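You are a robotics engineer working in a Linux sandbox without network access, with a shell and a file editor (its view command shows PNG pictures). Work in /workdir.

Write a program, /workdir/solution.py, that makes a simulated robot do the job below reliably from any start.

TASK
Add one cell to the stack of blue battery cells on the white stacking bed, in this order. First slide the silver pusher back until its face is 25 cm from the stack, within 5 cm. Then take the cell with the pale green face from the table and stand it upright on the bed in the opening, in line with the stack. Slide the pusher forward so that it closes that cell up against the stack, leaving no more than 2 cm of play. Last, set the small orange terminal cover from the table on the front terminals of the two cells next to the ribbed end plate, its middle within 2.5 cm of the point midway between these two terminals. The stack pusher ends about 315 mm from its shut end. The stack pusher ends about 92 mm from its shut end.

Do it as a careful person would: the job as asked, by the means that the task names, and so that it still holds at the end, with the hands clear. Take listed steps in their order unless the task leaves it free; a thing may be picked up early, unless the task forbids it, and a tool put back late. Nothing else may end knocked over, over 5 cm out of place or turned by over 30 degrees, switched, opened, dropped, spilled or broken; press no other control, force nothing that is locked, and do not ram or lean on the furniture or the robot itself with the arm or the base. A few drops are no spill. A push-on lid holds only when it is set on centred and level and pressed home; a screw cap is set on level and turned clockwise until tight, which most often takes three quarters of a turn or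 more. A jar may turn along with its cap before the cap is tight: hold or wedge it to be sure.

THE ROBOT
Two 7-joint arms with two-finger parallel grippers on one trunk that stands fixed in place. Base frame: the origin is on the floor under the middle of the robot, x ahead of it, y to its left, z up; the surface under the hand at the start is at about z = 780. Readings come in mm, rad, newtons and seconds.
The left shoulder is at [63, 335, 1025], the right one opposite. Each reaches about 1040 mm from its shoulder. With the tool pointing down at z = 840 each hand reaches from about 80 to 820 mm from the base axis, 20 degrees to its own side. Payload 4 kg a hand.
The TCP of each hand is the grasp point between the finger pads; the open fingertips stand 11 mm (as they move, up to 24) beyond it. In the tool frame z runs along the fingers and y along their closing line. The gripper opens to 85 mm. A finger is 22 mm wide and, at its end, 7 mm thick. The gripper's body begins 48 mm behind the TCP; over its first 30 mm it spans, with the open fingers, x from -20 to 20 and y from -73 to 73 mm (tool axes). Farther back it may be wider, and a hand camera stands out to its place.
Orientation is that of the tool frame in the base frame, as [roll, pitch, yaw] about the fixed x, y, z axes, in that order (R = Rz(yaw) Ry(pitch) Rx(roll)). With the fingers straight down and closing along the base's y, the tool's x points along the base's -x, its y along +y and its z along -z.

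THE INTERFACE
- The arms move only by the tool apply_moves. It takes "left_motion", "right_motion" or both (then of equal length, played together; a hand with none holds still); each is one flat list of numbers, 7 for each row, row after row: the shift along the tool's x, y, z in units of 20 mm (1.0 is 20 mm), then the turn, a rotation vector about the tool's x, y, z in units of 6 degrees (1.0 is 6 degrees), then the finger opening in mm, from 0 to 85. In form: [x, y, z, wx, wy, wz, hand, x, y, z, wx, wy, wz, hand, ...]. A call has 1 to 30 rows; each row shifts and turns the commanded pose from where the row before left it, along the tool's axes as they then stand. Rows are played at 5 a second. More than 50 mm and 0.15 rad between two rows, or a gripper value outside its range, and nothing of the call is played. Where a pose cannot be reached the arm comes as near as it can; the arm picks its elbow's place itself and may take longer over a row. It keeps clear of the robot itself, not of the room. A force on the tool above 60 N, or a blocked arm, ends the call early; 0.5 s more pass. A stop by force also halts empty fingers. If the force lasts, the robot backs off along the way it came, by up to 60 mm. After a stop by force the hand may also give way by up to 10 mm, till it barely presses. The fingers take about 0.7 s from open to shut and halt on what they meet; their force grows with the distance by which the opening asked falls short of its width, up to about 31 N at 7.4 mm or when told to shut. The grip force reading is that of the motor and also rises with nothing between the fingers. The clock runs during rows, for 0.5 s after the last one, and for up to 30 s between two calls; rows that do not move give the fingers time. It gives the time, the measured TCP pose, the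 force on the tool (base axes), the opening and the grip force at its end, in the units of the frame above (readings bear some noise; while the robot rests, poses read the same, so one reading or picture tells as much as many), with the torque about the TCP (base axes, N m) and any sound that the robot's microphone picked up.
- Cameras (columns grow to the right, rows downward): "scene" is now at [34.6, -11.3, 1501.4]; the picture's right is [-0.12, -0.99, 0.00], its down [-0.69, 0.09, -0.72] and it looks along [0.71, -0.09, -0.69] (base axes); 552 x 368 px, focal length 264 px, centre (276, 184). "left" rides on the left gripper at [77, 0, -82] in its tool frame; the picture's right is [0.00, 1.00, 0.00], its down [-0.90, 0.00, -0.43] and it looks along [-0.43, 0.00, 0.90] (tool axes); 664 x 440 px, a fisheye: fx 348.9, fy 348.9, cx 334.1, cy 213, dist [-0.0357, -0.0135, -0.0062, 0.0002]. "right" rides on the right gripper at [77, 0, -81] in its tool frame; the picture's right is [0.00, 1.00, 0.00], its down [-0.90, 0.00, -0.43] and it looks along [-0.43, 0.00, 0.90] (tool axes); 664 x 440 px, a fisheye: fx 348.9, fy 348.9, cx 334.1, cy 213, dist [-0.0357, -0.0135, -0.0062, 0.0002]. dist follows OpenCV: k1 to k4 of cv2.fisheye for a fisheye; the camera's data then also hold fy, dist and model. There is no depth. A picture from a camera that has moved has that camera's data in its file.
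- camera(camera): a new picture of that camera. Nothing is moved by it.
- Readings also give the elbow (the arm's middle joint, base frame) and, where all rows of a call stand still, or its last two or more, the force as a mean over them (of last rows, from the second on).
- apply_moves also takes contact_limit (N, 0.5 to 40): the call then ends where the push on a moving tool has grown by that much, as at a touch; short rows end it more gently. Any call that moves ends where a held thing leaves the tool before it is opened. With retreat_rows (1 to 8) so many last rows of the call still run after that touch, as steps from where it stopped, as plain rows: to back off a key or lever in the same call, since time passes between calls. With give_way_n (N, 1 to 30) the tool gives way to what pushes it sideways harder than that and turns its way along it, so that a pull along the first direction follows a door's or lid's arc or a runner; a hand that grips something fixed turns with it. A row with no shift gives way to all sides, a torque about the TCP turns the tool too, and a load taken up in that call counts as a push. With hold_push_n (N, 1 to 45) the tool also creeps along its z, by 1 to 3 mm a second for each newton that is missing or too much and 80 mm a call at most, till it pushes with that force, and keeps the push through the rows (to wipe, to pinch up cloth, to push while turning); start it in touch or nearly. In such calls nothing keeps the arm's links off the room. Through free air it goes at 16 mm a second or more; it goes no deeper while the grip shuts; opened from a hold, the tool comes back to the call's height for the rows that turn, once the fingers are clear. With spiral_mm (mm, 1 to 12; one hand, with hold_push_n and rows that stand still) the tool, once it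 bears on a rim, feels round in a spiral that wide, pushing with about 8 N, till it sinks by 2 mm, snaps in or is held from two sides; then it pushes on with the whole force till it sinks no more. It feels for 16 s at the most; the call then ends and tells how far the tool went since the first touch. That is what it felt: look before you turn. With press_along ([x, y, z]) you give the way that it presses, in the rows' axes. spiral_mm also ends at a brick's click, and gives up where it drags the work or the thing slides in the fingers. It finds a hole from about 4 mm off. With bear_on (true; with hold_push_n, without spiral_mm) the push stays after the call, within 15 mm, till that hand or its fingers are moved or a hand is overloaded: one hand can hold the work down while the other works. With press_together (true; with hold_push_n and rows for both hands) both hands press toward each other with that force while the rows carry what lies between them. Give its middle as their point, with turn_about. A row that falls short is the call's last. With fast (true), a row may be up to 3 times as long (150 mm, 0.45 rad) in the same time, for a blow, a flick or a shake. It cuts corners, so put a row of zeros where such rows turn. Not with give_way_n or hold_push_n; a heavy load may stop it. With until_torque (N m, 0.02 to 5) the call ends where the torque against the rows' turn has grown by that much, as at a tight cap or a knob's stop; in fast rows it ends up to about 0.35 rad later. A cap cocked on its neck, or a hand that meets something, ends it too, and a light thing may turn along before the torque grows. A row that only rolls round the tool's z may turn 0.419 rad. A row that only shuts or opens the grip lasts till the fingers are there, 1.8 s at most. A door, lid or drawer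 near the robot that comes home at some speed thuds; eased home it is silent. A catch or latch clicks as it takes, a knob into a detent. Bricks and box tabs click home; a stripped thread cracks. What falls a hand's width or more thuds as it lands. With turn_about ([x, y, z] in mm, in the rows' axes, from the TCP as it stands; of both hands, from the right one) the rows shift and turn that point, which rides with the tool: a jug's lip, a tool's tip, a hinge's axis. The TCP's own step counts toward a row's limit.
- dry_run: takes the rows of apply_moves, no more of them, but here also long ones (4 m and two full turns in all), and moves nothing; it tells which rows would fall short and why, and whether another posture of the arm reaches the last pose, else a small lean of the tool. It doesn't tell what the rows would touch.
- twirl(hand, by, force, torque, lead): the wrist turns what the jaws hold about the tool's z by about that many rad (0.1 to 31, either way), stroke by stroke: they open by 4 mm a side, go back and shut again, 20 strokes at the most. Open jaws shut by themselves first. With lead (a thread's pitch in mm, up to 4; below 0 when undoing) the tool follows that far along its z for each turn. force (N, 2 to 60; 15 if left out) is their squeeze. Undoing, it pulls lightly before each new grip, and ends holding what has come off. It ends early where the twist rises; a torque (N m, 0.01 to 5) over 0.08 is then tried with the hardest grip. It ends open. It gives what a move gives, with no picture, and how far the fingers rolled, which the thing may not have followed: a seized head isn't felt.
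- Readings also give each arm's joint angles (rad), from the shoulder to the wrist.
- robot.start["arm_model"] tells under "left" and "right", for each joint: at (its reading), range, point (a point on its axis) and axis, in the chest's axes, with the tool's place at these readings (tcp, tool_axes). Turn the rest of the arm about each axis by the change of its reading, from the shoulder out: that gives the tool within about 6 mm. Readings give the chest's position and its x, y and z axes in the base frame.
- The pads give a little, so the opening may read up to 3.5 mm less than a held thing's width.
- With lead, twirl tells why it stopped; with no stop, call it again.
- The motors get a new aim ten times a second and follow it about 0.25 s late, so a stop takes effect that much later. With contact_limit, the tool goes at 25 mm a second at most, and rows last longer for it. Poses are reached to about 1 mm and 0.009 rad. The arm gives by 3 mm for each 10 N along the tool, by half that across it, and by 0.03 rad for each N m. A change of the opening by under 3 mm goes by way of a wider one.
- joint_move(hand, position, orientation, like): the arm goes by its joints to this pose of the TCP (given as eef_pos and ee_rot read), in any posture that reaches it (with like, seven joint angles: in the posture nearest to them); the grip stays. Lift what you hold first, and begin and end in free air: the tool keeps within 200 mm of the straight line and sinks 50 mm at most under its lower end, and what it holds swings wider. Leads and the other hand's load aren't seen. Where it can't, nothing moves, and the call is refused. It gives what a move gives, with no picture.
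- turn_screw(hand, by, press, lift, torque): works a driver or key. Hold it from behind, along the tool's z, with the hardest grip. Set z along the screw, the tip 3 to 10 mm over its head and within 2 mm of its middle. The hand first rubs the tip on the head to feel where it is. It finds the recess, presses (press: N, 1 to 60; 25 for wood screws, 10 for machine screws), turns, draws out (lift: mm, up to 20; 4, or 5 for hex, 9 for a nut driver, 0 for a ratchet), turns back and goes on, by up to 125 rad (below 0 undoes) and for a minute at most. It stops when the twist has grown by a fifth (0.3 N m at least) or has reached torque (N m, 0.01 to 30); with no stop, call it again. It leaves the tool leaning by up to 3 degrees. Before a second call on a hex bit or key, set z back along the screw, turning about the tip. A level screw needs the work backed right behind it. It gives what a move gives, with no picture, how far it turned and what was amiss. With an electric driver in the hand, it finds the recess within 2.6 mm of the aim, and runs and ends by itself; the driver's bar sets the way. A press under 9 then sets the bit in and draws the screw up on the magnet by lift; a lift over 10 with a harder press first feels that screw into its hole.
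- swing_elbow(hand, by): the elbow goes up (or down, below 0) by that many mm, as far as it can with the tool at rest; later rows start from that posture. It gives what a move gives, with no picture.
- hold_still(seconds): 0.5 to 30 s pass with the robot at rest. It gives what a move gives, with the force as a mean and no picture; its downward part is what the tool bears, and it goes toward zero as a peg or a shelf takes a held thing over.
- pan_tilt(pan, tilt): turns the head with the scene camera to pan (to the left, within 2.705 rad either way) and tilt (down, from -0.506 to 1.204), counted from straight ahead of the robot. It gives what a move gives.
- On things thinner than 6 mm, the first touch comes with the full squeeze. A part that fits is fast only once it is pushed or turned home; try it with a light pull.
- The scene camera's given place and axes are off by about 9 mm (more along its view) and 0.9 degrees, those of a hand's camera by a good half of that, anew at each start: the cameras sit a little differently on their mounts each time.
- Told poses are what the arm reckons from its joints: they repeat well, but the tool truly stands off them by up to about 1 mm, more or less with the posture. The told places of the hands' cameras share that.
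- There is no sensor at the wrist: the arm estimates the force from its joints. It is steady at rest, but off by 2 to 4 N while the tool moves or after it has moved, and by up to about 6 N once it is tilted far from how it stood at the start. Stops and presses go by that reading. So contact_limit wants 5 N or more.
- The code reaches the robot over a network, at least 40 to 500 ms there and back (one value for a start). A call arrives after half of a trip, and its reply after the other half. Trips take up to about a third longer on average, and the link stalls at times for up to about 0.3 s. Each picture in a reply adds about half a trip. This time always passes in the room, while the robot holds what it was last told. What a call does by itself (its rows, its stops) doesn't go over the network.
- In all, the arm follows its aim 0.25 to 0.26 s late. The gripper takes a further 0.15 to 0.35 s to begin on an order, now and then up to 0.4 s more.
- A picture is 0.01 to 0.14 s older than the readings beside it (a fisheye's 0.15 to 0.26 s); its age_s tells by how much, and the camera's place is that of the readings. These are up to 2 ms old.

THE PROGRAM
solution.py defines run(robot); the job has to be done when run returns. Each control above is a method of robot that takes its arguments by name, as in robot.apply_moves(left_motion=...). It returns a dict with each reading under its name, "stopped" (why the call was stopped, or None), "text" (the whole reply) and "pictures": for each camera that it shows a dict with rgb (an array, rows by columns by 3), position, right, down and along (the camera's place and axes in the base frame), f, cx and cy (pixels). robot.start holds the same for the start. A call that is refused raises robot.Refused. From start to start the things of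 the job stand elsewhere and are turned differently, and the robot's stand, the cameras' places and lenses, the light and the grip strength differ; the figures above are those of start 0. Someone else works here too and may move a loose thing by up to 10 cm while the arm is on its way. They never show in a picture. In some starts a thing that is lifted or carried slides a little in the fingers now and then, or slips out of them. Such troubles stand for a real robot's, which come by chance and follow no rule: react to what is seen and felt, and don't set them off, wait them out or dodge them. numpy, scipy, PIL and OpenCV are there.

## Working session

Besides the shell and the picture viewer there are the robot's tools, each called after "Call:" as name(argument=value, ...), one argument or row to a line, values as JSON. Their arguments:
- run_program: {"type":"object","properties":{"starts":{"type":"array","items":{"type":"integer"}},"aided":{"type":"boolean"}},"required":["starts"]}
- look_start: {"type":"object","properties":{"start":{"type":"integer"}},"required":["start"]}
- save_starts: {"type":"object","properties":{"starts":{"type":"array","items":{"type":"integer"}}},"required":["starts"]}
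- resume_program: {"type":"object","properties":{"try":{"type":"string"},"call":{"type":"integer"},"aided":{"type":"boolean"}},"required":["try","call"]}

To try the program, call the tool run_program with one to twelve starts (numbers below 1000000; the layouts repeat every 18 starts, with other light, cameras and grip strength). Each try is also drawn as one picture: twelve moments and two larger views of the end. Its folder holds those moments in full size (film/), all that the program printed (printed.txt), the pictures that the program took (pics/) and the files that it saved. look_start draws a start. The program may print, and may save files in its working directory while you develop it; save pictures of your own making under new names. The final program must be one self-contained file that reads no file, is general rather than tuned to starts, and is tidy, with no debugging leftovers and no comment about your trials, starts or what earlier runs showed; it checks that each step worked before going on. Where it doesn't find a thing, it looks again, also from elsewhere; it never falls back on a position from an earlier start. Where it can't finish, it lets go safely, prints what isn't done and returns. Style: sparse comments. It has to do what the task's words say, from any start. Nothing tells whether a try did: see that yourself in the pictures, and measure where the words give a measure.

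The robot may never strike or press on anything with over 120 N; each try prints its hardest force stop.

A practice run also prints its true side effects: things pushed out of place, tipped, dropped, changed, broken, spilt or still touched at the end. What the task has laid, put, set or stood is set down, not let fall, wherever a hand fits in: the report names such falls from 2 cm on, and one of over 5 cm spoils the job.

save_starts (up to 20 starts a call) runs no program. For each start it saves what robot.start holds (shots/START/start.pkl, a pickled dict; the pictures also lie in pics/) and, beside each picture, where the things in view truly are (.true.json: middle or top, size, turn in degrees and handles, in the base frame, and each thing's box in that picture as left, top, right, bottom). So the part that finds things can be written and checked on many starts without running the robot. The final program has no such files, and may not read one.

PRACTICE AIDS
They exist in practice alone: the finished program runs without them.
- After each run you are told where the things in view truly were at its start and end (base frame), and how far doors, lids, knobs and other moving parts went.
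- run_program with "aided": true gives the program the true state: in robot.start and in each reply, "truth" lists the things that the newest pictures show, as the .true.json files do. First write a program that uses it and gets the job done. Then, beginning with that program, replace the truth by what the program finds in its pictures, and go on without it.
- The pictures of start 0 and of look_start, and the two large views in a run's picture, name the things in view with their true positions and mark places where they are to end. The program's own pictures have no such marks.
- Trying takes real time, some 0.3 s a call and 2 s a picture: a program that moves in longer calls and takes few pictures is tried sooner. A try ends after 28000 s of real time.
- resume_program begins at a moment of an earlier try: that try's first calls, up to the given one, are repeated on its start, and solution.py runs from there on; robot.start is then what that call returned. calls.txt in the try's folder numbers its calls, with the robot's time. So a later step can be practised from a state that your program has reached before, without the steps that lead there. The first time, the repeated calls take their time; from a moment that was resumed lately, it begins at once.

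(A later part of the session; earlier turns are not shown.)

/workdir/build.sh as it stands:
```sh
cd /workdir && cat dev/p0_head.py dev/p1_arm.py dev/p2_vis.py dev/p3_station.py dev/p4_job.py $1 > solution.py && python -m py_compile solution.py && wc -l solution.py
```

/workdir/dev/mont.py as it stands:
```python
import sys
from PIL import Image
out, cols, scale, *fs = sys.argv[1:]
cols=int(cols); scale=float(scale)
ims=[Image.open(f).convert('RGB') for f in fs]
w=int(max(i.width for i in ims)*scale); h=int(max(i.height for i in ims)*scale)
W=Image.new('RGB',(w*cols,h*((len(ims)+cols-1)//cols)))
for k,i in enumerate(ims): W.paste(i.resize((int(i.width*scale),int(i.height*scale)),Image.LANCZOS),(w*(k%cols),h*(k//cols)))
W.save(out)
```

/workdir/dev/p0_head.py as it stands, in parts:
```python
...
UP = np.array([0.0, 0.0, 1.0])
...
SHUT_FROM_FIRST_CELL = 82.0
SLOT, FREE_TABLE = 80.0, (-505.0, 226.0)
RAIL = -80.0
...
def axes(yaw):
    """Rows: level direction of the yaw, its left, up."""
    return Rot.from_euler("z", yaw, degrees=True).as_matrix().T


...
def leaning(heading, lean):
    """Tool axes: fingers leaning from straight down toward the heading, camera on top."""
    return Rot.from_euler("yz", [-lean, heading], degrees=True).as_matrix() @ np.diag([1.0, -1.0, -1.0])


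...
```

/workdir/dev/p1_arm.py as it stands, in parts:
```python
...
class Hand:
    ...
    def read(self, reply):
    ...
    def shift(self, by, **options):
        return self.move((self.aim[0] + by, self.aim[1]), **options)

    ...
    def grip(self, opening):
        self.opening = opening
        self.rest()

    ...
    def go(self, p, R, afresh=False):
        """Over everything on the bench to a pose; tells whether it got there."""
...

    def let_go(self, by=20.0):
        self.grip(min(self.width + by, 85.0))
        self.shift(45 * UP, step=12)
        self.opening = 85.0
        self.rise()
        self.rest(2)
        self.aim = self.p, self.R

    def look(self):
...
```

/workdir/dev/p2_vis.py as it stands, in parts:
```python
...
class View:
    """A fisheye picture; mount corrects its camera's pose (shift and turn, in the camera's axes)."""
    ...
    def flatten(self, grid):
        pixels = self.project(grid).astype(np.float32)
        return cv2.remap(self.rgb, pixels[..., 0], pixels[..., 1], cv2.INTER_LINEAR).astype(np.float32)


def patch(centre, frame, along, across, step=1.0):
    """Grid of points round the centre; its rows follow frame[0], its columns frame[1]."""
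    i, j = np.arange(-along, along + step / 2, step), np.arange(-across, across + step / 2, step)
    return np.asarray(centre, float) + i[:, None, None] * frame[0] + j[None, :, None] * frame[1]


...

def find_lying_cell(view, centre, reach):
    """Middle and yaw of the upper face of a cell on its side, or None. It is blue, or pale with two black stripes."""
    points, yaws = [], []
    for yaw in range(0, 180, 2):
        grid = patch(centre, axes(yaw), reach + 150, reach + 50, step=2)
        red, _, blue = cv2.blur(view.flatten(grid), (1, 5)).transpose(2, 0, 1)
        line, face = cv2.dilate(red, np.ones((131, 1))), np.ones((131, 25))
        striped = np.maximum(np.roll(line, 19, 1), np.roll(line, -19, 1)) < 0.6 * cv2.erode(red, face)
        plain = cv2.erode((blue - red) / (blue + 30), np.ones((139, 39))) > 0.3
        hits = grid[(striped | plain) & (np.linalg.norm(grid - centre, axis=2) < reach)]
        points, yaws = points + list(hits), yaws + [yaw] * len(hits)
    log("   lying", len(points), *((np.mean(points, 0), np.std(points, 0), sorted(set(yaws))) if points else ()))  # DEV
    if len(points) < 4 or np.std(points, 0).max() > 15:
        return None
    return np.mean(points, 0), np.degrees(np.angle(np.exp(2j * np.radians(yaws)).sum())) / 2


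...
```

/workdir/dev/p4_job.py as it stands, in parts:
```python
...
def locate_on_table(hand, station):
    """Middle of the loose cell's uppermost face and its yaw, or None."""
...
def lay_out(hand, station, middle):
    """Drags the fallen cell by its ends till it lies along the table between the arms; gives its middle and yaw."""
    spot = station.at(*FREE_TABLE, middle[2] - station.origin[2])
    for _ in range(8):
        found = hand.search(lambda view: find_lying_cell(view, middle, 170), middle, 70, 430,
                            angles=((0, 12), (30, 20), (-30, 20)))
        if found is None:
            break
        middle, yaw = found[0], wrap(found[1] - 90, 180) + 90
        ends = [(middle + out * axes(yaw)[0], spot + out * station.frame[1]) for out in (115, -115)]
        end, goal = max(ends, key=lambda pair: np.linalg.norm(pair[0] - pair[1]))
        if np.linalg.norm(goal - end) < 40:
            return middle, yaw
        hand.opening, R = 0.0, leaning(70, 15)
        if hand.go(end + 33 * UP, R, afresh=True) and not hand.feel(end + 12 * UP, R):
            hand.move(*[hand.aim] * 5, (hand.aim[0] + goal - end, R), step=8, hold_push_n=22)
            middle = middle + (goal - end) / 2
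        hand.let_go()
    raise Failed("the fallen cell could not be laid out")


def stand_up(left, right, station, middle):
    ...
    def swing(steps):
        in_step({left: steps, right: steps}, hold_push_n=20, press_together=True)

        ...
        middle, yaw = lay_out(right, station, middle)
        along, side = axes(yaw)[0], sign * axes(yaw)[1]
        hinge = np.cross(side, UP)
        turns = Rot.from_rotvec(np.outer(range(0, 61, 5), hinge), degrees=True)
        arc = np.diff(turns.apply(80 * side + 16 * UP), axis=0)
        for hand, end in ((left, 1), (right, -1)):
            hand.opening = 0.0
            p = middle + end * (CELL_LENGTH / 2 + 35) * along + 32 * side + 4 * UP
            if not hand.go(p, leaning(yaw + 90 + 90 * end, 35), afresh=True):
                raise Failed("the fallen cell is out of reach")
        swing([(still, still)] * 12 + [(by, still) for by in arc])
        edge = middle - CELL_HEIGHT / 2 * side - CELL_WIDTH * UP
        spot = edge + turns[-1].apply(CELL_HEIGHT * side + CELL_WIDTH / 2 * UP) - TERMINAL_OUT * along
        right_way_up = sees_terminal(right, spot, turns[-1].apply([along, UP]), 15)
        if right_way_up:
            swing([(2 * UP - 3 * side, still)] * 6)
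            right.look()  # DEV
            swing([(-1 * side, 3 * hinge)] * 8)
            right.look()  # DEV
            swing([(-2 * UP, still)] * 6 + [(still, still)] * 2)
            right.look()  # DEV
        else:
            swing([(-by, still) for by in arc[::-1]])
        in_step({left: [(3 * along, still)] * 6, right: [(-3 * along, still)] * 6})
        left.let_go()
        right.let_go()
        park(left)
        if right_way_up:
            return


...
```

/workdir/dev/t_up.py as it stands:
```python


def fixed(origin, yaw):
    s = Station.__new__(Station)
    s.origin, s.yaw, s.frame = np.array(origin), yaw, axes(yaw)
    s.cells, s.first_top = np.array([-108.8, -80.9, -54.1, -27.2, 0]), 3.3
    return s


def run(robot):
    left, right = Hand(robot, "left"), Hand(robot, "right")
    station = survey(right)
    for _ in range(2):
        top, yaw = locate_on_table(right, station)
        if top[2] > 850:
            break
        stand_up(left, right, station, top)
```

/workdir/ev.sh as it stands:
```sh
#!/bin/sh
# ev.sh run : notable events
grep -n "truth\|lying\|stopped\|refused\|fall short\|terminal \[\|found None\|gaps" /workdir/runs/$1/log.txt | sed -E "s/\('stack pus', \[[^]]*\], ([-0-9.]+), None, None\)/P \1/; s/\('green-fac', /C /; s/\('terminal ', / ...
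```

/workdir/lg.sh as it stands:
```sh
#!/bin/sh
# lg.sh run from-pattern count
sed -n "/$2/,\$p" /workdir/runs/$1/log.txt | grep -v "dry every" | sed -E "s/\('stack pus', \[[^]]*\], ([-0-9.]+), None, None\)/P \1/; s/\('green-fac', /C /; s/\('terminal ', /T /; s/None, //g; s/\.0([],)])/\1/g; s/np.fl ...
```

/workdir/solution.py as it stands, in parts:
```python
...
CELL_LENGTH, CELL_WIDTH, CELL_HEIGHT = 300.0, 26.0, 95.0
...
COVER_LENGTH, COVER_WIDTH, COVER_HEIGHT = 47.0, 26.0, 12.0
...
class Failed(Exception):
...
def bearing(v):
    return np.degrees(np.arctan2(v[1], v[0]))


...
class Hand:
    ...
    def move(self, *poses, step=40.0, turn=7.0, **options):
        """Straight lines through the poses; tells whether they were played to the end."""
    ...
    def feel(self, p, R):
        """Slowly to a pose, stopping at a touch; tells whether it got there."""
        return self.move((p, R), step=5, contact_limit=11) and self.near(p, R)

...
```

Call:
resume_program(
  try="013_start5",
  call=80,
  aided=true,
)

```text
start 5: the program crashed; ended at 255 s after 88 calls; force stops 0; side effects: belt cell padded tipped; green-faced battery cell was let fall 5 cm into its place; picture: runs/022_start5/film.png
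truly, at the start (base frame, mm): stack pusher middle [738.0, 31.0, 899.0], slid to -80.0 (shut 90.0, open -500.0); green-faced battery cell middle [348.0, 60.0, 827.0], turned -40.0 degrees; stacking bed middle [891.0, 257.0, 872.0], turned -90.0 degrees; terminal cover middle [372.0, -265.0, 786.0], turned 136.0 degrees; first two front terminals top [776.0, -271.0, 973.0], turned -90.0 degrees; busbar middle [423.0, 363.0, 787.0], turned -91.0 degrees; busbar middle [375.0, 363.0, 787.0], turned -87.0 degrees; bolt middle [345.0, -400.0, 789.0], turned -90.0 degrees; busbar middle [423.0, 419.0, 787.0], turned -94.0 degrees
truly, at the end (base frame, mm): stack pusher middle [738.0, 164.0, 899.0], slid to -212.7 (shut 90.0, open -500.0); green-faced battery cell middle [388.0, 44.0, 793.0], turned -76.0 degrees; stacking bed middle [891.0, 257.0, 872.0], turned -90.0 degrees; terminal cover middle [372.0, -265.0, 786.0], turned 136.0 degrees; first two front terminals top [776.0, -271.0, 973.0], turned -90.0 degrees; busbar middle [375.0, 363.0, 787.0], turned -87.0 degrees; busbar middle [423.0, 363.0, 787.0], turned -91.0 degrees; busbar middle [375.0, 419.0, 787.0], turned -93.0 degrees; busbar tray middle [400.0, 420.0, 790.0], turned -90.0 degrees; busbar middle [423.0, 419.0, 787.0], turned -94.0 degrees; busbar middle [375.0, 475.0, 787.0], turned -94.0 degrees; mica board middle [265.0, 490.0, 781.0], turned -88.0 degrees; busbar middle [423.0, 475.0, 787.0], turned -89.0 degrees
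truly, parts that move: stack pusher slides from 90 (shut) to -500 (open) mm: -80 at the start, -212.7 to -80 on the way, -212.7 at the end; hold-down clamp slides from 0 (shut) to 10 (open) mm: -0 at the start, -0 to -0 on the way, -0 at the end; middle cupboard left door turns from 0 (shut) to 110 (open) degrees: 0 at the start, 0 to 0 on the way, 0 at the end
Traceback (most recent call last):
  File "solution.py", line 927, in run
    stand_up(left, right, station, top)
    ~~~~~~~~^^^^^^^^^^^^^^^^^^^^^^^^^^^
  File "solution.py", line 683, in stand_up
    raise Failed("the fallen cell is out of reach")
<run_path>.Failed: the fallen cell is out of reach
```

```bash
cd /workdir && ./ev.sh 022_start5 | head -50
```

```text
4: refused [ 1.3 0.2 0.9 1.7 0.4 0.4 -0.7]
9: truth [P -212.7, C [380, 104, 793], -39, 90), T [372, -265, 786], 136, 0)]
36: dry right hand would fall short: row 2, 3 (row 2: joint 7 at its end (1 is at the shoulder); short by 9.0 mm and 0.157 rad; another posture of the
41: truth [P -212.7, C [380, 104, 793], -39, 90), T [372, -265, 786], 136, 0)]
60: lying 45 [376. 107.7 806. ] [4.2 3.5 0. ] [140, 142]
66: truth [P -212.7, C [380, 104, 793], -39, 90), T [372, -265, 786], 136, 0)]
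67: lying 44 [376.4 107. 806. ] [4.3 3.5 0. ] [140, 142]
83: truth [P -212.7, C [317, 117, 793], -39, 90), T [372, -265, 786], 136, 0)]
84: lying 35 [311.7 119.5 806. ] [4. 3.4 0. ] [140, 142]
91: . right 205.9 [223.4 193.6 832.2]  F [-0.3 -0.2 1.6] w 0.0 STOP row 5 : the force on the tool changed by as much as was asked; the commanded pose 
102: truth [P -212.7, C [456, 82, 793], -54, 90), T [372, -265, 786], 136, 0)]
103: lying 12 [449.4 90.3 806. ] [1.9 2. 0. ] [126]
110: . right 236.1 [517.2 -2.4 832.1]  F [-0.9 0.6 -0.7] w 0.0 STOP row 5 : the force on the tool changed by as much as was asked; the commanded pose 
113: . right 244.5 [398.5 -59. 835.7]  F [ 0.3 -0.9 -1.2] w 33.9 STOP row 4 : the held thing left the tool; the commanded pose is now the measured one
120: truth [P -212.7, C [388, 44, 793], -76, 90), T [372, -265, 786], 136, 0)]
121: lying 35 [385.5 48.9 806. ] [1.8 4.9 0. ] [102, 104]
125: dry left hand would fall short: row 2 (row 2: joint 4 at its end (1 is at the shoulder); short by 54.0 mm and 0.0 rad; no clear posture reaches t
```

```bash
cd /workdir && python - <<'EOF'
p='dev/p1_arm.py'; s=open(p).read()
s=s.replace('''    def let_go(self, by=20.0):
        self.grip(min(self.width + by, 85.0))
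        self.shift(45 * UP, step=12)
        self.opening = 85.0
''','''    def let_go(self, by=20.0):
        self.grip(min(self.width + by, 85.0))
        self.withdraw()

    def withdraw(self):
        self.shift(45 * UP, step=12)
        self.opening = 85.0
''')
open(p,'w').write(s)
p='dev/p4_job.py'; s=open(p).read()
s=s.replace('''            middle = middle + (goal - end) / 2
        hand.let_go()
''','''            middle = middle + (goal - end) / 2
        hand.withdraw()
''')
s=s.replace('''        left.let_go()
        right.let_go()
''','''        left.withdraw()
        right.withdraw()
''')
s=s.replace('leaning(yaw + 90 + 90 * end, 35)','leaning(yaw + 90 + 70 * end, 35)')
s=s.replace('if np.linalg.norm(goal - end) < 40:','if np.linalg.norm(goal - end) < 28:')
open(p,'w').write(s)
p='dev/p0_head.py'; s=open(p).read()
s=s.replace('(-505.0, 226.0)','(-498.0, 215.0)')
open(p,'w').write(s)
EOF
sh build.sh dev/t_up.py
```

```text
930 solution.py
```

Call:
resume_program(
  try="013_start5",
  call=80,
  aided=true,
)

```text
start 5: the program ran to its end; ended at 405 s after 174 calls; force stops 0; side effects: green-faced battery cell was let fall 5 cm into its place; picture: runs/023_start5/film.png
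truly, at the start (base frame, mm): stack pusher middle [738.0, 31.0, 899.0], slid to -80.0 (shut 90.0, open -500.0); green-faced battery cell middle [348.0, 60.0, 827.0], turned -40.0 degrees; stacking bed middle [891.0, 257.0, 872.0], turned -90.0 degrees; terminal cover middle [372.0, -265.0, 786.0], turned 136.0 degrees; first two front terminals top [776.0, -271.0, 973.0], turned -90.0 degrees; busbar middle [423.0, 363.0, 787.0], turned -91.0 degrees; busbar middle [375.0, 363.0, 787.0], turned -87.0 degrees; bolt middle [345.0, -400.0, 789.0], turned -90.0 degrees; busbar middle [423.0, 419.0, 787.0], turned -94.0 degrees
truly, at the end (base frame, mm): stack pusher middle [738.0, 164.0, 899.0], slid to -212.7 (shut 90.0, open -500.0); green-faced battery cell middle [358.0, 47.0, 827.0], turned -87.0 degrees; stacking bed middle [891.0, 257.0, 872.0], turned -90.0 degrees; terminal cover middle [372.0, -265.0, 786.0], turned 136.0 degrees; first two front terminals top [776.0, -271.0, 973.0], turned -90.0 degrees; height gauge block middle [410.0, 580.0, 825.0], turned -85.0 degrees; busbar middle [423.0, 475.0, 787.0], turned -89.0 degrees; busbar middle [375.0, 475.0, 787.0], turned -94.0 degrees; busbar middle [423.0, 419.0, 787.0], turned -94.0 degrees; busbar middle [375.0, 419.0, 787.0], turned -93.0 degrees; busbar tray middle [400.0, 420.0, 790.0], turned -90.0 degrees; busbar middle [423.0, 363.0, 787.0], turned -91.0 degrees; busbar middle [375.0, 363.0, 787.0], turned -87.0 degrees; mica board middle [265.0, 490.0, 781.0], turned -88.0 degrees; paste brush middle [330.0, 700.0, 785.0], turned -2.0 degrees
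truly, parts that move: stack pusher slides from 90 (shut) to -500 (open) mm: -80 at the start, -212.7 to -80 on the way, -212.7 at the end; hold-down clamp slides from 0 (shut) to 10 (open) mm: -0 at the start, -0 to -0 on the way, -0 at the end; middle cupboard left door turns from 0 (shut) to 110 (open) degrees: 0 at the start, 0 to 0 on the way, 0 at the end
```

```bash
cd /workdir && ./ev.sh 023_start5 | sed -E 's/, T \[.*//' | head -60
```

```text
4: refused [ 1.3 0.2 0.9 1.7 0.4 0.4 -0.7]
9: truth [P -212.7, C [380, 104, 793], -39, 90)
36: dry right hand would fall short: row 2, 3 (row 2: joint 7 at its end (1 is at the shoulder); short by 9.0 mm and 0.157 rad; another posture of the
41: truth [P -212.7, C [380, 104, 793], -39, 90)
64: lying 42 [376.6 107. 806. ] [4. 3.2 0. ] [140, 142]
70: truth [P -212.7, C [380, 104, 793], -39, 90)
71: lying 42 [376.1 106.8 806. ] [3.9 3.4 0. ] [140, 142]
86: truth [P -212.7, C [318, 116, 793], -39, 90)
87: lying 34 [312.4 118.8 806. ] [3.9 3.2 0. ] [140, 142]
94: . right 202.5 [224.1 192.9 832.1]  F [-0.7 0.4 0.1] w 0.0 STOP row 5 : the force on the tool changed by as much as was asked; the commanded pose n
104: truth [P -212.7, C [470, 71, 793], -54, 90)
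105: lying 0
106: found None
111: truth [P -212.7, C [470, 71, 793], -54, 90)
112: lying 32 [465.2 74.2 806. ] [3.2 4.3 0. ] [126, 128]
119: . right 234.2 [533.7 -17.9 832. ]  F [-1.3 -0.5 -1.2] w 0.0 STOP row 5 : the force on the tool changed by as much as was asked; the commanded pos
129: truth [P -212.7, C [393, 37, 793], -78, 90)
130: lying 39 [389.7 42.1 806. ] [2.4 5.6 0. ] [102]
137: . right 260.5 [366.2 155.8 832.1]  F [-1.2 -1.3 0.2] w 0.0 STOP row 5 : the force on the tool changed by as much as was asked; the commanded pose
147: truth [P -212.7, C [412, 42, 793], -85, 90)
148: lying 35 [409.5 47.9 806. ] [1.5 5. 0. ] [94, 96]
163: truth [P -212.7, C [450, 50, 822], -84, 138)
164: terminal [432.6 -74.5 868.8] []
182: truth [P -212.7, C [420, 48, 793], -85, 90)
183: lying 34 [417.1 52.6 806. ] [1.5 4.9 0. ] [94, 96]
190: . right 337.0 [428.5 -60.6 832. ]  F [-0.2 0.2 -0.2] w 0.0 STOP row 5 : the force on the tool changed by as much as was asked; the commanded pose
200: truth [P -212.7, C [412, 44, 793], -87, 90)
201: lying 46 [410.3 50. 806. ] [1.6 4.8 0. ] [92, 94]
216: truth [P -212.7, C [377, 48, 826], -87, 36)
217: terminal [405.5 -74.4 868.8] [[ 6.2 0.2 -3.6]]
221: truth [P -212.7, C [361, 46, 836], -87, 31)
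225: truth [P -212.7, C [364, 47, 836], -87, 7)
229: truth [P -212.7, C [363, 47, 828], -87, 6)
245: truth [P -212.7, C [358, 47, 827], -87, 0)
```

```bash
cd /workdir && python - <<'EOF'
p='dev/p4_job.py'; s=open(p).read()
old=s[s.index('        ends = [(middle + out * axes(yaw)[0]'):s.index('        hand.opening, R = 0.0, leaning(70, 15)')]
new='''        ends = [(middle + out * axes(yaw)[0], spot + out * station.frame[1]) for out in (115, -115)]
        astray = [(end, goal) for end, goal in ends if np.linalg.norm(goal - end) > 28]
        if not astray:
            return middle, yaw
        end, goal = max(astray, key=lambda pair: (pair[1] - pair[0]) @ (pair[0] - middle))
'''
s=s.replace(old,new)
s=s.replace('swing([(-1 * side, 3 * hinge)] * 8)','swing([(-side, 3 * hinge)] * 9)')
open(p,'w').write(s)
EOF
cat > dev/t_topple.py <<'EOF'


real_load = load_cell


def load_cell(hand, helper, station):
    top, yaw = locate_on_table(hand, station)
    side = axes(yaw)[1] * np.sign(axes(yaw)[1][0]) * SIDE
    hand.opening = 0.0
    hand.go(top - 50 * side + 8 * UP, leaning(70, 10), afresh=True)
    hand.shift(95 * side, step=6)
    hand.withdraw()
    real_load(hand, helper, station)


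SIDE = 1
EOF
sh build.sh dev/t_topple.py
```

```text
930 solution.py
```

Call:
run_program(
  starts=[0,1,2,16],
  aided=true,
)

```text
start 0: the program ran to its end; ended at 207 s after 150 calls; force stops 0; side effects: belt cell padded tipped; picture: runs/024_start0/film.png
truly, at the start (base frame, mm): stack pusher middle [738.0, 81.0, 899.0], slid to -80.0 (shut 90.0, open -500.0); green-faced battery cell middle [414.0, 89.0, 827.0], turned 109.0 degrees; stacking bed middle [891.0, 307.0, 872.0], turned -90.0 degrees; terminal cover middle [431.0, -199.0, 786.0], turned 94.0 degrees; first two front terminals top [776.0, -221.0, 973.0], turned -90.0 degrees; bolt middle [452.0, -350.0, 789.0], turned -90.0 degrees
truly, at the end (base frame, mm): stack pusher middle [738.0, 216.0, 899.0], slid to -214.9 (shut 90.0, open -500.0); green-faced battery cell middle [471.0, 108.0, 793.0], turned 109.0 degrees; stacking bed middle [891.0, 307.0, 872.0], turned -90.0 degrees; terminal cover middle [431.0, -199.0, 786.0], turned 94.0 degrees; first two front terminals top [776.0, -221.0, 973.0], turned -90.0 degrees; pusher back button middle [510.0, -580.0, 832.0], slid to -0.0 (shut 0.0, open 5.0); height gauge block middle [410.0, 630.0, 825.0], turned -85.0 degrees; busbar middle [423.0, 469.0, 787.0], turned -94.0 degrees; busbar middle [375.0, 469.0, 787.0], turned -93.0 degrees; busbar tray middle [400.0, 470.0, 790.0], turned -90.0 degrees; busbar middle [423.0, 525.0, 787.0], turned -89.0 degrees; busbar middle [375.0, 525.0, 787.0], turned -94.0 degrees; stack press button middle [510.0, -635.0, 832.0], slid to -0.0 (shut 0.0, open 5.0); busbar middle [423.0, 413.0, 787.0], turned -91.0 degrees; busbar middle [375.0, 413.0, 787.0], turned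 -87.0 degrees; bolt middle [452.0, -350.0, 789.0], turned -90.0 degrees
truly, parts that move: stack pusher slides from 90 (shut) to -500 (open) mm: -80 at the start, -214.9 to -80 on the way, -214.9 at the end; hold-down clamp slides from 0 (shut) to 10 (open) mm: -0 at the start, -0 to -0 on the way, -0 at the end; pusher back button slides from 0 (shut) to 5 (open) mm: -0 at the start, -0 to -0 on the way, -0 at the end; stack press button slides from 0 (shut) to 5 (open) mm: -0 at the start, -0 to -0 on the way, -0 at the end
Stopped: the cell was not found. Not done: stand the cell on the bed, close the cell up, set the cover on.

start 1: the program ran to its end; ended at 474 s after 308 calls; force stops 0; side effects: none; picture: runs/024_start1/film.png
truly, at the start (base frame, mm): stack pusher middle [738.0, 131.0, 899.0], slid to -80.0 (shut 90.0, open -500.0); green-faced battery cell middle [353.0, 149.0, 827.0], turned -37.0 degrees; stacking bed middle [891.0, 357.0, 872.0], turned -90.0 degrees; terminal cover middle [355.0, -131.0, 786.0], turned 2.0 degrees; first two front terminals top [776.0, -171.0, 973.0], turned -90.0 degrees; bolt middle [383.0, -300.0, 789.0], turned -90.0 degrees; busbar middle [375.0, 463.0, 787.0], turned -87.0 degrees; busbar middle [423.0, 463.0, 787.0], turned -91.0 degrees; busbar middle [375.0, 519.0, 787.0], turned -93.0 degrees; busbar middle [423.0, 519.0, 787.0], turned -94.0 degrees; busbar tray middle [400.0, 520.0, 790.0], turned -90.0 degrees
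truly, at the end (base frame, mm): stack pusher middle [738.0, 44.0, 899.0], slid to 7.2 (shut 90.0, open -500.0); green-faced battery cell middle [900.0, -34.0, 922.0], turned 180.0 degrees; stacking bed middle [891.0, 357.0, 872.0], turned -90.0 degrees; terminal cover middle [779.0, -170.0, 979.0], turned -93.0 degrees; first two front terminals top [776.0, -171.0, 973.0], turned -90.0 degrees; pusher back button middle [510.0, -530.0, 832.0], slid to -0.0 (shut 0.0, open 5.0); stack press button middle [510.0, -585.0, 832.0], slid to -0.0 (shut 0.0, open 5.0); busbar middle [375.0, 463.0, 787.0], turned -87.0 degrees; busbar middle [423.0, 463.0, 787.0], turned -91.0 degrees; busbar middle [375.0, 519.0, 787.0], turned -93.0 degrees; busbar middle [423.0, 519.0, 787.0], turned -94.0 degrees; busbar tray middle [400.0, 520.0, 790.0], turned -90.0 degrees; cell call button middle [510.0, -640.0, 832.0], slid to -0.0 (shut 0.0, open 5.0); busbar middle [375.0, 575.0, 787.0], turned -94.0 degrees; busbar middle [423.0, 575.0, 787.0], turned -89.0 degrees; height gauge block middle [410.0, 680.0, 825.0], turned -85.0 degrees
truly, parts that move: stack pusher slides from 90 (shut) to -500 (open) mm: -80 at the start, -213.2 to 7.2 on the way, 7.2 at the end; hold-down clamp slides from 0 (shut) to 10 (open) mm: -0 at the start, -0 to -0 on the way, -0 at the end; middle cupboard left door turns from 0 (shut) to 110 (open) degrees: 0 at the start, 0 to 0 on the way, 0 at the end; pusher back button slides from 0 (shut) to 5 (open) mm: -0 at the start, -0 to -0 on the way, -0 at the end; stack press button slides from 0 (shut) to 5 (open) mm: -0 at the start, -0 to -0 on the way, -0 at the end; cell call button slides from 0 (shut) to 5 (open) mm: -0 at the start, -0 to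 -0 on the way, -0 at the end
Done.

start 2: the program ran to its end; ended at 139 s after 95 calls; force stops 0; side effects: belt cell padded tipped; picture: runs/024_start2/film.png
truly, at the start (base frame, mm): stack pusher middle [738.0, 131.0, 899.0], slid to -80.0 (shut 90.0, open -500.0); green-faced battery cell middle [338.0, 142.0, 827.0], turned 111.0 degrees; stacking bed middle [891.0, 357.0, 872.0], turned -90.0 degrees; terminal cover middle [374.0, -167.0, 786.0], turned 146.0 degrees; first two front terminals top [776.0, -171.0, 973.0], turned -90.0 degrees; bolt middle [400.0, -300.0, 789.0], turned -90.0 degrees
truly, at the end (base frame, mm): stack pusher middle [738.0, 264.0, 899.0], slid to -212.7 (shut 90.0, open -500.0); green-faced battery cell middle [394.0, 163.0, 793.0], turned 111.0 degrees; stacking bed middle [891.0, 357.0, 872.0], turned -90.0 degrees; terminal cover middle [374.0, -167.0, 786.0], turned 146.0 degrees; first two front terminals top [776.0, -171.0, 973.0], turned -90.0 degrees; pusher back button middle [510.0, -530.0, 832.0], slid to -0.0 (shut 0.0, open 5.0); stack press button middle [510.0, -585.0, 832.0], slid to -0.0 (shut 0.0, open 5.0); busbar middle [423.0, 463.0, 787.0], turned -91.0 degrees; busbar middle [375.0, 463.0, 787.0], turned -87.0 degrees; busbar middle [423.0, 519.0, 787.0], turned -94.0 degrees; busbar middle [375.0, 519.0, 787.0], turned -93.0 degrees; busbar tray middle [400.0, 520.0, 790.0], turned -90.0 degrees; cell call button middle [510.0, -640.0, 832.0], slid to -0.0 (shut 0.0, open 5.0); busbar middle [423.0, 575.0, 787.0], turned -89.0 degrees; busbar middle [375.0, 575.0, 787.0], turned -94.0 degrees; height gauge block middle [410.0, 680.0, 825.0], turned -85.0 degrees
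truly, parts that move: stack pusher slides from 90 (shut) to -500 (open) mm: -80 at the start, -212.7 to -80 on the way, -212.7 at the end; hold-down clamp slides from 0 (shut) to 10 (open) mm: -0 at the start, -0 to -0 on the way, -0 at the end; pusher back button slides from 0 (shut) to 5 (open) mm: -0 at the start, -0 to -0 on the way, -0 at the end; stack press button slides from 0 (shut) to 5 (open) mm: -0 at the start, -0 to -0 on the way, -0 at the end; cell call button slides from 0 (shut) to 5 (open) mm: -0 at the start, -0 to -0 on the way, -0 at the end
Stopped: the fallen cell could not be laid out. Not done: stand the cell on the bed, close the cell up, set the cover on.

start 16: the program ran to its end; ended at 203 s after 148 calls; force stops 0; side effects: belt cell padded tipped; picture: runs/024_start16/film.png
truly, at the start (base frame, mm): stack pusher middle [788.0, 131.0, 899.0], slid to -80.0 (shut 90.0, open -500.0); green-faced battery cell middle [514.0, 150.0, 827.0], turned -90.0 degrees; stacking bed middle [941.0, 357.0, 872.0], turned -90.0 degrees; terminal cover middle [499.0, -134.0, 786.0], turned -75.0 degrees; first two front terminals top [826.0, -171.0, 973.0], turned -90.0 degrees; bolt middle [514.0, -300.0, 789.0], turned -90.0 degrees
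truly, at the end (base frame, mm): stack pusher middle [788.0, 265.0, 899.0], slid to -213.7 (shut 90.0, open -500.0); green-faced battery cell middle [541.0, 157.0, 793.0], turned -69.0 degrees; stacking bed middle [941.0, 357.0, 872.0], turned -90.0 degrees; terminal cover middle [499.0, -134.0, 786.0], turned -75.0 degrees; first two front terminals top [826.0, -171.0, 973.0], turned -90.0 degrees; pusher back button middle [560.0, -530.0, 832.0], slid to -0.0 (shut 0.0, open 5.0); busbar middle [425.0, 463.0, 787.0], turned -87.0 degrees; busbar middle [425.0, 519.0, 787.0], turned -93.0 degrees; busbar tray middle [450.0, 520.0, 790.0], turned -90.0 degrees; stack press button middle [560.0, -585.0, 832.0], slid to -0.0 (shut 0.0, open 5.0); busbar middle [473.0, 463.0, 787.0], turned -91.0 degrees; busbar middle [473.0, 519.0, 787.0], turned -94.0 degrees; busbar middle [425.0, 575.0, 787.0], turned -94.0 degrees; busbar middle [473.0, 575.0, 787.0], turned -89.0 degrees; height gauge block middle [460.0, 680.0, 825.0], turned -85.0 degrees; cell call button middle [560.0, -640.0, 832.0], slid to -0.0 (shut 0.0, open 5.0)
truly, parts that move: stack pusher slides from 90 (shut) to -500 (open) mm: -80 at the start, -213.7 to -80 on the way, -213.7 at the end; hold-down clamp slides from 0 (shut) to 10 (open) mm: -0 at the start, -0 to -0 on the way, -0 at the end; pusher back button slides from 0 (shut) to 5 (open) mm: -0 at the start, -0 to -0 on the way, -0 at the end; stack press button slides from 0 (shut) to 5 (open) mm: -0 at the start, -0 to -0 on the way, -0 at the end; cell call button slides from 0 (shut) to 5 (open) mm: -0 at the start, -0 to -0 on the way, -0 at the end; clamp switch turns from -45 (shut) to 45 (open) degrees: -45 at the start, -45 to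 -45 on the way, -45 at the end
Stopped: the fallen cell could not be laid out. Not done: stand the cell on the bed, close the cell up, set the cover on.
```

```bash
cd /workdir && for s in 0 2 16; do echo == $s; ./ev.sh 024_start$s | sed -E 's/, T \[.*//' | grep -v "found None" | head -14; ls runs/024_start$s/pics/*right.png | sed 's/.*\///' | tr '\n' ' '; echo; done; cat dev/l2.py
```

```text
== 0
12: truth [P -80, C [414, 89, 827], 109, 0)
79: truth [P -214.9, C [414, 89, 827], 109, 0)
94: lying 0
100: truth [P -214.9, C [414, 89, 827], 109, 0)
117: truth [P -214.9, C [471, 108, 793], 109, 90)
121: lying 0
127: truth [P -214.9, C [471, 108, 793], 109, 90)
128: lying 0
135: truth [P -214.9, C [471, 108, 793], 109, 90)
136: lying 0
142: truth [P -214.9, C [471, 108, 793], 109, 90)
146: lying 0
152: truth [P -214.9, C [471, 108, 793], 109, 90)
153: lying 0
000_right.png 010_right.png 014_right.png 019_right.png 024_right.png 028_right.png 033_right.png 038_right.png 042_right.png 073_right.png 078_right.png 095_right.png 100_right.png 106_right.png 111_right.png 115_right.png 121_right.png 126_right.png 131_right.png 137_right.png 141_right.png 146_right.png 150_right.png 154_right.png 159_right.png 163_right.png 167_right.png 172_right.png 
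== 2
12: truth [P -80, C [338, 142, 827], 111, 0)
79: truth [P -212.7, C [338, 142, 827], 111, 0)
105: truth [P -212.7, C [394, 163, 793], 111, 90)
108: lying 0
114: truth [P -212.7, C [394, 163, 793], 111, 90)
115: lying 300 [392.1 159.8 806. ] [4.3 9. 0. ] [108, 110, 112, 114]
122: truth [P -212.7, C [394, 163, 793], 111, 90)
123: lying 0
129: truth [P -212.7, C [394, 163, 793], 111, 90)
130: lying 0
136: truth [P -212.7, C [394, 163, 793], 111, 90)
137: lying 0
000_right.png 010_right.png 015_right.png 019_right.png 024_right.png 028_right.png 033_right.png 038_right.png 042_right.png 074_right.png 090_right.png 095_right.png 101_right.png 105_right.png 110_right.png 
== 16
12: truth [P -80, C [514, 150, 827], -90, 0)
79: truth [P -213.7, C [514, 150, 827], -90, 0)
129: dry right hand would fall short: row 3 (row 3: the arm would meet the robot's body; short by 40.0 mm and 0.227 rad; another posture of the arm re
134: truth [P -213.7, C [541, 157, 793], -69, 90)
135: lying 45 [538.3 160.5 806. ] [2.3 4.9 0. ] [110, 112]
141: truth [P -213.7, C [541, 157, 793], -69, 90)
142: lying 47 [537.6 160.8 806. ] [2.3 5.1 0. ] [110, 112]
151: truth [P -213.7, C [541, 157, 793], -69, 90)
152: lying 47 [537.3 160.6 806. ] [2.3 4.7 0. ] [110, 112]
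161: truth [P -213.7, C [541, 157, 793], -69, 90)
162: lying 52 [537.3 160.6 806. ] [2.4 4.7 0. ] [110, 112]
171: truth [P -213.7, C [541, 157, 793], -69, 90)
172: lying 53 [537.2 161.1 806. ] [2.5 4.8 0. ] [110, 112]
181: truth [P -213.7, C [541, 157, 793], -69, 90)
000_right.png 010_right.png 014_right.png 019_right.png 024_right.png 028_right.png 033_right.png 038_right.png 042_right.png 074_right.png 115_right.png 120_right.png 126_right.png 133_right.png 140_right.png 146_right.png 153_right.png 160_right.png 166_right.png 
import os,sys,json,time,glob
os.chdir('/tmp'); exec(open('/workdir/solution.py').read().replace('best, found = 0.6, None','best, found = 0.3, None'))
log=lambda *a:print(*a)
from PIL import Image
def load(f):
    d=json.load(open(f[:-4]+'.json')); d['rgb']=np.array(Image.open(f).convert('RGB')); return d
for f in sys.argv[1:]:
    t=time.time(); print(f[-24:],end=''); find_lying_cell(View(load('/workdir/'+f),np.zeros(6)),np.array([400,80,806.]),200)
print(time.time()-t)
```

```bash
cd /workdir && python dev/mont.py /tmp/m.png 3 0.75 runs/024_start0/pics/{095,100,106}_right.png runs/024_start2/pics/{090,095,101,105,110}_right.png runs/024_start16/pics/120_right.png; ./lg.sh 024_start16 "lying 47" 12 | cut -c1-140
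```

```text
 lying 47 [537.6 160.8 806. ] [2.3 5.1 0. ] [110, 112]
 found (([537.6, 160.8, 806. ]), (-68.80843568096869))
 go right [496. 268. 839.] 70 15
 . right 151.2 [ 502.7 66.2 1160. ] off [-1.1 0.5 -0.1] F [ 1.1 -2.3 -1.2] w 0.0 [ 0. 0.4 -0.8 1.3 -0.1 1. 0.6] 
 . right 153.2 [ 503.6 65.5 1160.2] off [-0.2 -0.2 0.1] F [ 0.5 -0.9 -0.1] w 85.0 [ 0. 0.4 -0.8 1.3 -0.1 1. 0.6] 
 go right [ 503.1 66. 1115.1] 70 38
 . right 154.6 [ 503.2 66.1 1114.7] off [ 0.1 0.1 -0.4] F [-0.1 -1.8 0.8] w 85.0 [ 0. 0.4 -0.8 1.4 -0.1 0.8 0.6] 
 . right 155.4 [ 503.1 66.2 1114.8] off [ 0. 0.2 -0.3] F [-0.3 -1.6 0.9] w 85.0 [ 0. 0.4 -0.8 1.4 -0.1 0.8 0.6] 
 truth [P -213.7, C [541, 157, 793], -69, 90), T [499, -134, 786], -75, 0)]
 lying 47 [537.3 160.6 806. ] [2.3 4.7 0. ] [110, 112]
 found (([537.3, 160.6, 806. ]), (-68.89357428165593))
 go right [495.9 267.9 839. ] 70 15
```

View /tmp/m.png

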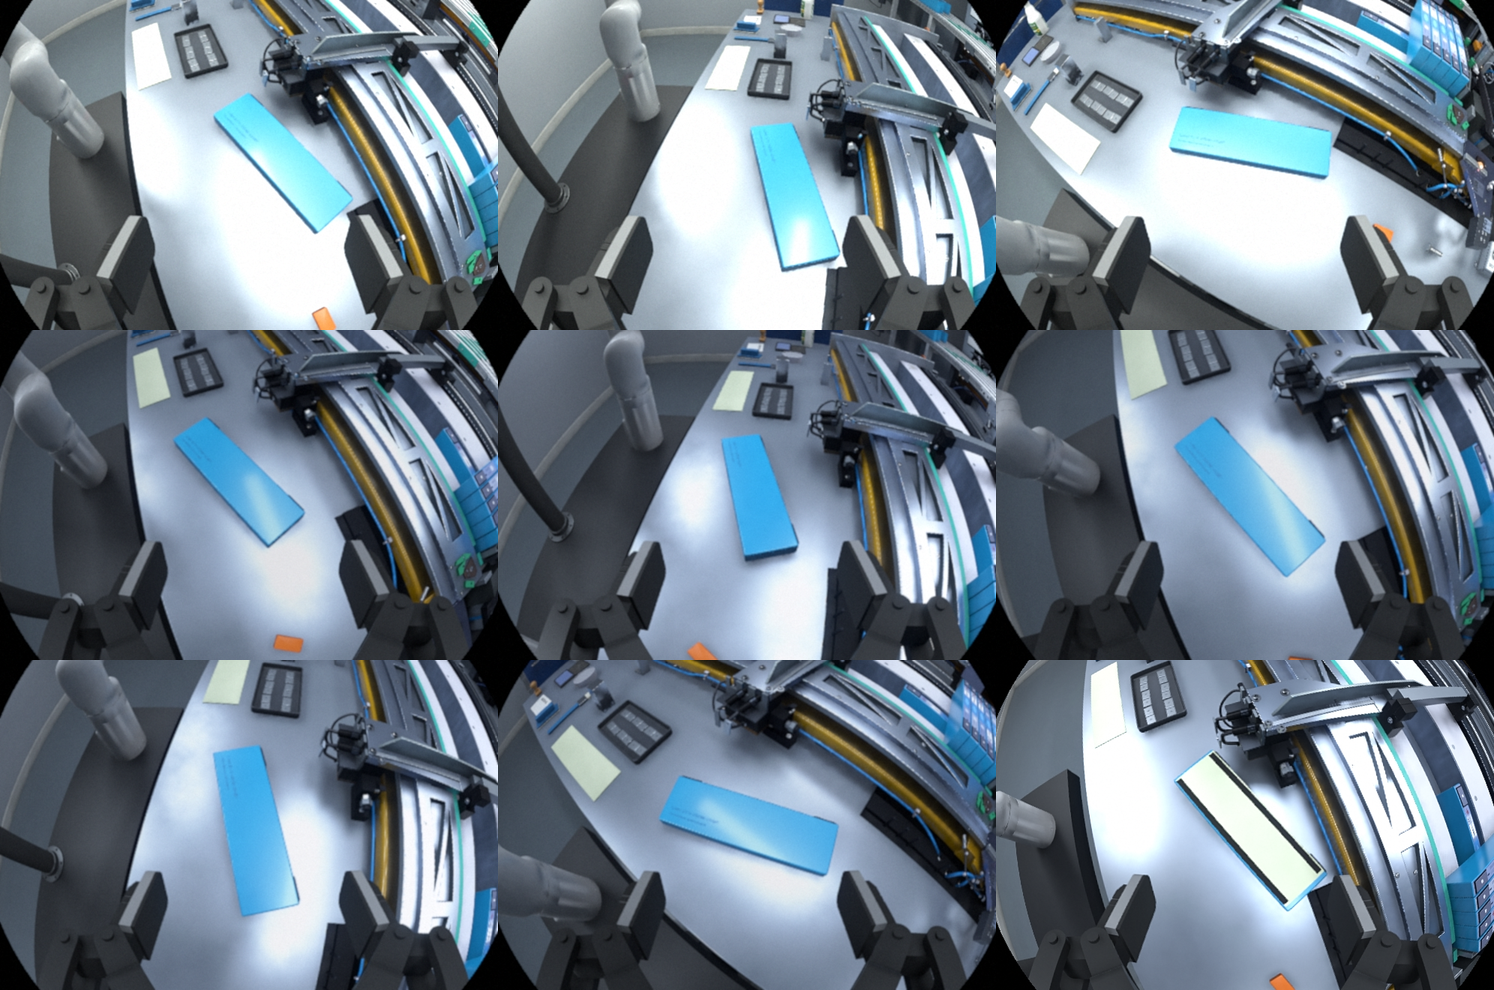

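```bash
cd /workdir && python - <<'EOF'
p='dev/p2_vis.py'; s=open(p).read()
i=s.index('def find_lying_cell(')
s=s[:i]+'''def find_box(mask, grid, length, width, slack):
    """Middle and yaw of a rectangle of about that size in the mask of a 1 mm grid, or None."""
    mask = cv2.morphologyEx(mask.astype(np.uint8), cv2.MORPH_OPEN, np.ones((3, 3)))
    for outline in cv2.findContours(mask, cv2.RETR_EXTERNAL, cv2.CHAIN_APPROX_NONE)[0]:
        corners = grid[0, 0] + cv2.boxPoints(cv2.minAreaRect(outline)) @ (np.array([grid[0, 1], grid[1, 0]]) - grid[0, 0])
        short, long = sorted([corners[1] - corners[0], corners[2] - corners[1]], key=np.linalg.norm)
        size = np.linalg.norm([long, short], axis=1)
        filled = cv2.fillPoly(np.zeros_like(mask), [outline], 1).sum() / np.prod(size + 1) if size[0] > 20 else 0
        log("   blob", corners.mean(0), size, round(filled, 2)) if 0.6 < size[0] / length < 1.5 else 0  # DEV
        if np.all(np.abs(size - [length, width] - slack / 3) < slack) and filled > 0.8:
            return corners.mean(0), bearing(long)
    return None


def find_lying_cell(view, centre, reach):
    """Middle and yaw of the upper face of a cell on its side, or None. It is blue, or pale with two black stripes."""
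    grid = patch(centre, axes(0), reach + 150, reach + 150)
    red, _, blue = cv2.GaussianBlur(view.flatten(grid), (0, 0), 1).transpose(2, 0, 1)
    for tint in (0.4, 0.3, 0.2):
        lit = blue > 0.75 * cv2.dilate(blue * (blue - red > tint * blue + 10), np.ones((31, 31)))
        found = find_box(lit & (blue - red > tint * blue + 10), grid, CELL_LENGTH, CELL_HEIGHT, 15)
        if found is not None:
            return found
    points, yaws = [], []
    for yaw in range(0, 180, 2):
        grid = patch(centre, axes(yaw), reach + 150, reach + 50, step=2)
        red = cv2.blur(view.flatten(grid)[..., 0], (1, 5))
        line, face = cv2.dilate(red, np.ones((131, 1))), cv2.erode(red, np.ones((131, 25)))
        striped = np.maximum(np.roll(line, 19, 1), np.roll(line, -19, 1)) < 0.6 * face
        hits = grid[striped & (np.linalg.norm(grid - centre, axis=2) < reach)]
        points, yaws = points + list(hits), yaws + [yaw] * len(hits)
    log("   lying", len(points), *((np.mean(points, 0), np.std(points, 0), sorted(set(yaws))) if points else ()))  # DEV
    if len(points) < 4 or np.std(points, 0).max() > 15:
        return None
    return np.mean(points, 0), np.degrees(np.angle(np.exp(2j * np.radians(yaws)).sum())) / 2


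def find_cover(view, centre, frame, reach):
    """Middle and yaw of the orange cover, its middle level with the centre, or None."""
    grid = patch(centre, frame, *reach)
    red, green, blue = cv2.GaussianBlur(view.flatten(grid), (0, 0), 0.8).transpose(2, 0, 1)
    orange = (red - blue > 0.25 * red + 15) & (red - green > 0.6 * (green - blue))
    return find_box(orange, grid, COVER_LENGTH, COVER_WIDTH, 9)
'''
open(p,'w').write(s)
p='dev/p4_job.py'; s=open(p).read()
old=s[s.index('        hand.opening, R = 0.0, leaning(70, 15)'):s.index('        hand.withdraw()\n    raise Failed("the fallen cell could not')]
new='''        hand.opening = 0.0
        R = next((R for R in (leaning(70, 15), leaning(70, 40)) if hand.go(end + 35 * UP, R, afresh=True)), None)
        if R is not None and not hand.feel(end + 14 * UP, R):
            hand.move(*[hand.aim] * 5, (hand.aim[0] + goal - end, R), step=8, hold_push_n=22,
                      press_along=(-R[2]).tolist())
            middle = middle + (goal - end) / 2
'''
s=s.replace(old,new)
open(p,'w').write(s)
EOF
sh build.sh dev/t_topple.py; cat > dev/l2.py <<'EOF'
import os,sys,json,time,glob
os.chdir('/tmp'); exec(open('/workdir/solution.py').read())
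log=lambda *a:print(*a,end=' |')
from PIL import Image
def load(f):
    d=json.load(open(f[:-4]+'.json')); d['rgb']=np.array(Image.open(f).convert('RGB')); return d
for f in sys.argv[1:]:
    t=time.time(); print(f[-24:],end=''); print(find_lying_cell(View(load('/workdir/'+f),np.zeros(6)),np.array([400,80,806.]),200))
print(time.time()-t)
EOF
python dev/l2.py runs/024_start0/pics/{073,078,095,100,106,111}_right.png runs/024_start2/pics/{074,090,095,101,105,110}_right.png runs/024_start16/pics/{074,120}_right.png | sed -E 's/np.float64|array//g; s/ +/ /g' | cut -c1-220
```

```text
942 solution.py
tart0/pics/073_right.png blob [612.5 24. 806. ] [302.1 7. ] 0.68 | blob [397.2 107.2 806. ] [345. 24.6] 0.35 | blob [612.5 24. 806. ] [302.1 7. ] 0.68 | blob [396.2 107.2 806. ] [350.8 27.7] 0.24 | blob [734.8 81.1 806. 
tart0/pics/078_right.png blob [422.7 78.4 806. ] [248.9 30.9] 0.23 | blob [403.9 132.4 806. ] [361.5 36.2] 0.28 | blob [707. 114. 806.] [366.2 42. ] 0.27 | blob [402.9 134.5 806. ] [365.9 39.9] 0.3 | lying 0 |None
tart0/pics/095_right.png blob [613.4 2.5 806. ] [263.2 7. ] 0.71 | blob [466.3 103. 806. ] [303.6 94.5] 0.57 | blob [613.4 2.5 806. ] [263.2 7. ] 0.71 | blob [466.3 103.1 806. ] [306.4 96. ] 0.77 | blob [734.9 85.1 806. 
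tart0/pics/100_right.png blob [470.4 100.4 806. ] [302.7 94.3] 0.72 | blob [470. 101.1 806. ] [305. 96.4] 0.8 |(([470. , 101.1, 806. ]), (109.24951917070622))
tart0/pics/106_right.png blob [611.2 16.5 806. ] [291.1 7. ] 0.71 | blob [463.6 107.6 806. ] [303.9 93.1] 0.57 | blob [611.2 16.5 806. ] [291.2 7.1] 0.73 | blob [463.9 107.8 806. ] [306.7 94.9] 0.86 |(([463.9, 107.8, 806
tart0/pics/111_right.png blob [610.1 31. 806. ] [282.1 8.7] 0.71 | blob [465.1 103.9 806. ] [300.9 95.7] 0.95 |(([465.1, 103.9, 806. ]), (109.876872362731))
tart2/pics/074_right.png blob [607.9 78.5 806. ] [301.1 7.5] 0.67 | blob [331. 168.7 806. ] [346. 38.7] 0.32 | blob [608. 78. 806.] [302.1 7.5] 0.68 | blob [330. 171.3 806. ] [347.6 41. ] 0.32 | blob [726. 70.5 806. ] [1
tart2/pics/090_right.png blob [608.3 78.5 806. ] [301. 7.9] 0.66 | blob [390.9 157.9 806. ] [298.5 92.5] 0.8 |(([390.9, 157.9, 806. ]), (111.25049519491095))
tart2/pics/095_right.png blob [392.5 157.7 806. ] [296.4 92. ] 0.97 |(([392.5, 157.7, 806. ]), (111.03752288559807))
tart2/pics/101_right.png blob [608.5 57.5 806. ] [275.1 6.4] 0.74 | blob [389.9 159.2 806. ] [296.8 91.6] 0.68 | blob [608.5 57. 806. ] [276.1 6.4] 0.74 | blob [390.2 159.6 806. ] [298.8 93.9] 0.74 | blob [724. 144.5 806
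tart2/pics/105_right.png blob [392.9 158.7 806. ] [298.2 90.5] 0.91 |(([392.9, 158.7, 806. ]), (110.72555686427731))
tart2/pics/110_right.png blob [609.3 61.5 806. ] [277.1 7.6] 0.71 | blob [388.9 159.8 806. ] [297.8 90.8] 0.79 | blob [746.5 138. 806. ] [196. 7.] 0.82 | blob [609.4 61.5 806. ] [277.1 7.8] 0.7 | blob [389. 159.9 806. ] 
art16/pics/074_right.png blob [657.6 78. 806. ] [302.1 7.1] 0.58 | blob [657.6 77.5 806. ] [303.1 7.1] 0.58 | blob [657.6 77.5 806. ] [303.1 7.1] 0.58 | blob [533. 122.5 806. ] [205. 32.] 0.44 | lying 0 |None
art16/pics/120_right.png blob [484.4 162.9 806. ] [238.3 6.5] 0.54 | blob [534.8 151. 806. ] [303.7 93.9] 0.1 | lying 50 [534.4 155. 806. ] [2.6 4.5 0. ] [110, 112] |(([534.4, 155. , 806. ]), (-68.7198951470186))
1.2362785339355469
```

```bash
cd /workdir && python - <<'EOF'
p='dev/p2_vis.py'; s=open(p).read()
s=s.replace('def find_box(mask, grid, length, width, slack):','def find_box(mask, grid, length, width, slack, least_fill):')
s=s.replace('and filled > 0.8:','and filled > least_fill:')
s=s.replace('''        lit = blue > 0.75 * cv2.dilate(blue * (blue - red > tint * blue + 10), np.ones((31, 31)))
        found = find_box(lit & (blue - red > tint * blue + 10), grid, CELL_LENGTH, CELL_HEIGHT, 15)
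''','''        tinted = blue - red > tint * blue + 10
        lit = blue > 0.75 * cv2.dilate(blue * tinted, np.ones((31, 31)))
        found = find_box(tinted & lit, grid, CELL_LENGTH, CELL_HEIGHT, 13, 0.6)
''')
s=s.replace('COVER_LENGTH, COVER_WIDTH, 9)','COVER_LENGTH, COVER_WIDTH, 9, 0.8)')
s=s.replace('if 0.6 < size[0] / length < 1.5 else 0','if 0.6 < size[0] / length < 1.5 and size[1] > width / 2 else 0')
open(p,'w').write(s)
p='dev/t_topple.py'; s=open(p).read()
s=s.replace('* SIDE','* (1 if top[0] > 400 or 100 < yaw < 120 else -1)')
open(p,'w').write(s)
EOF
sh build.sh dev/t_topple.py
```

```text
943 solution.py
```

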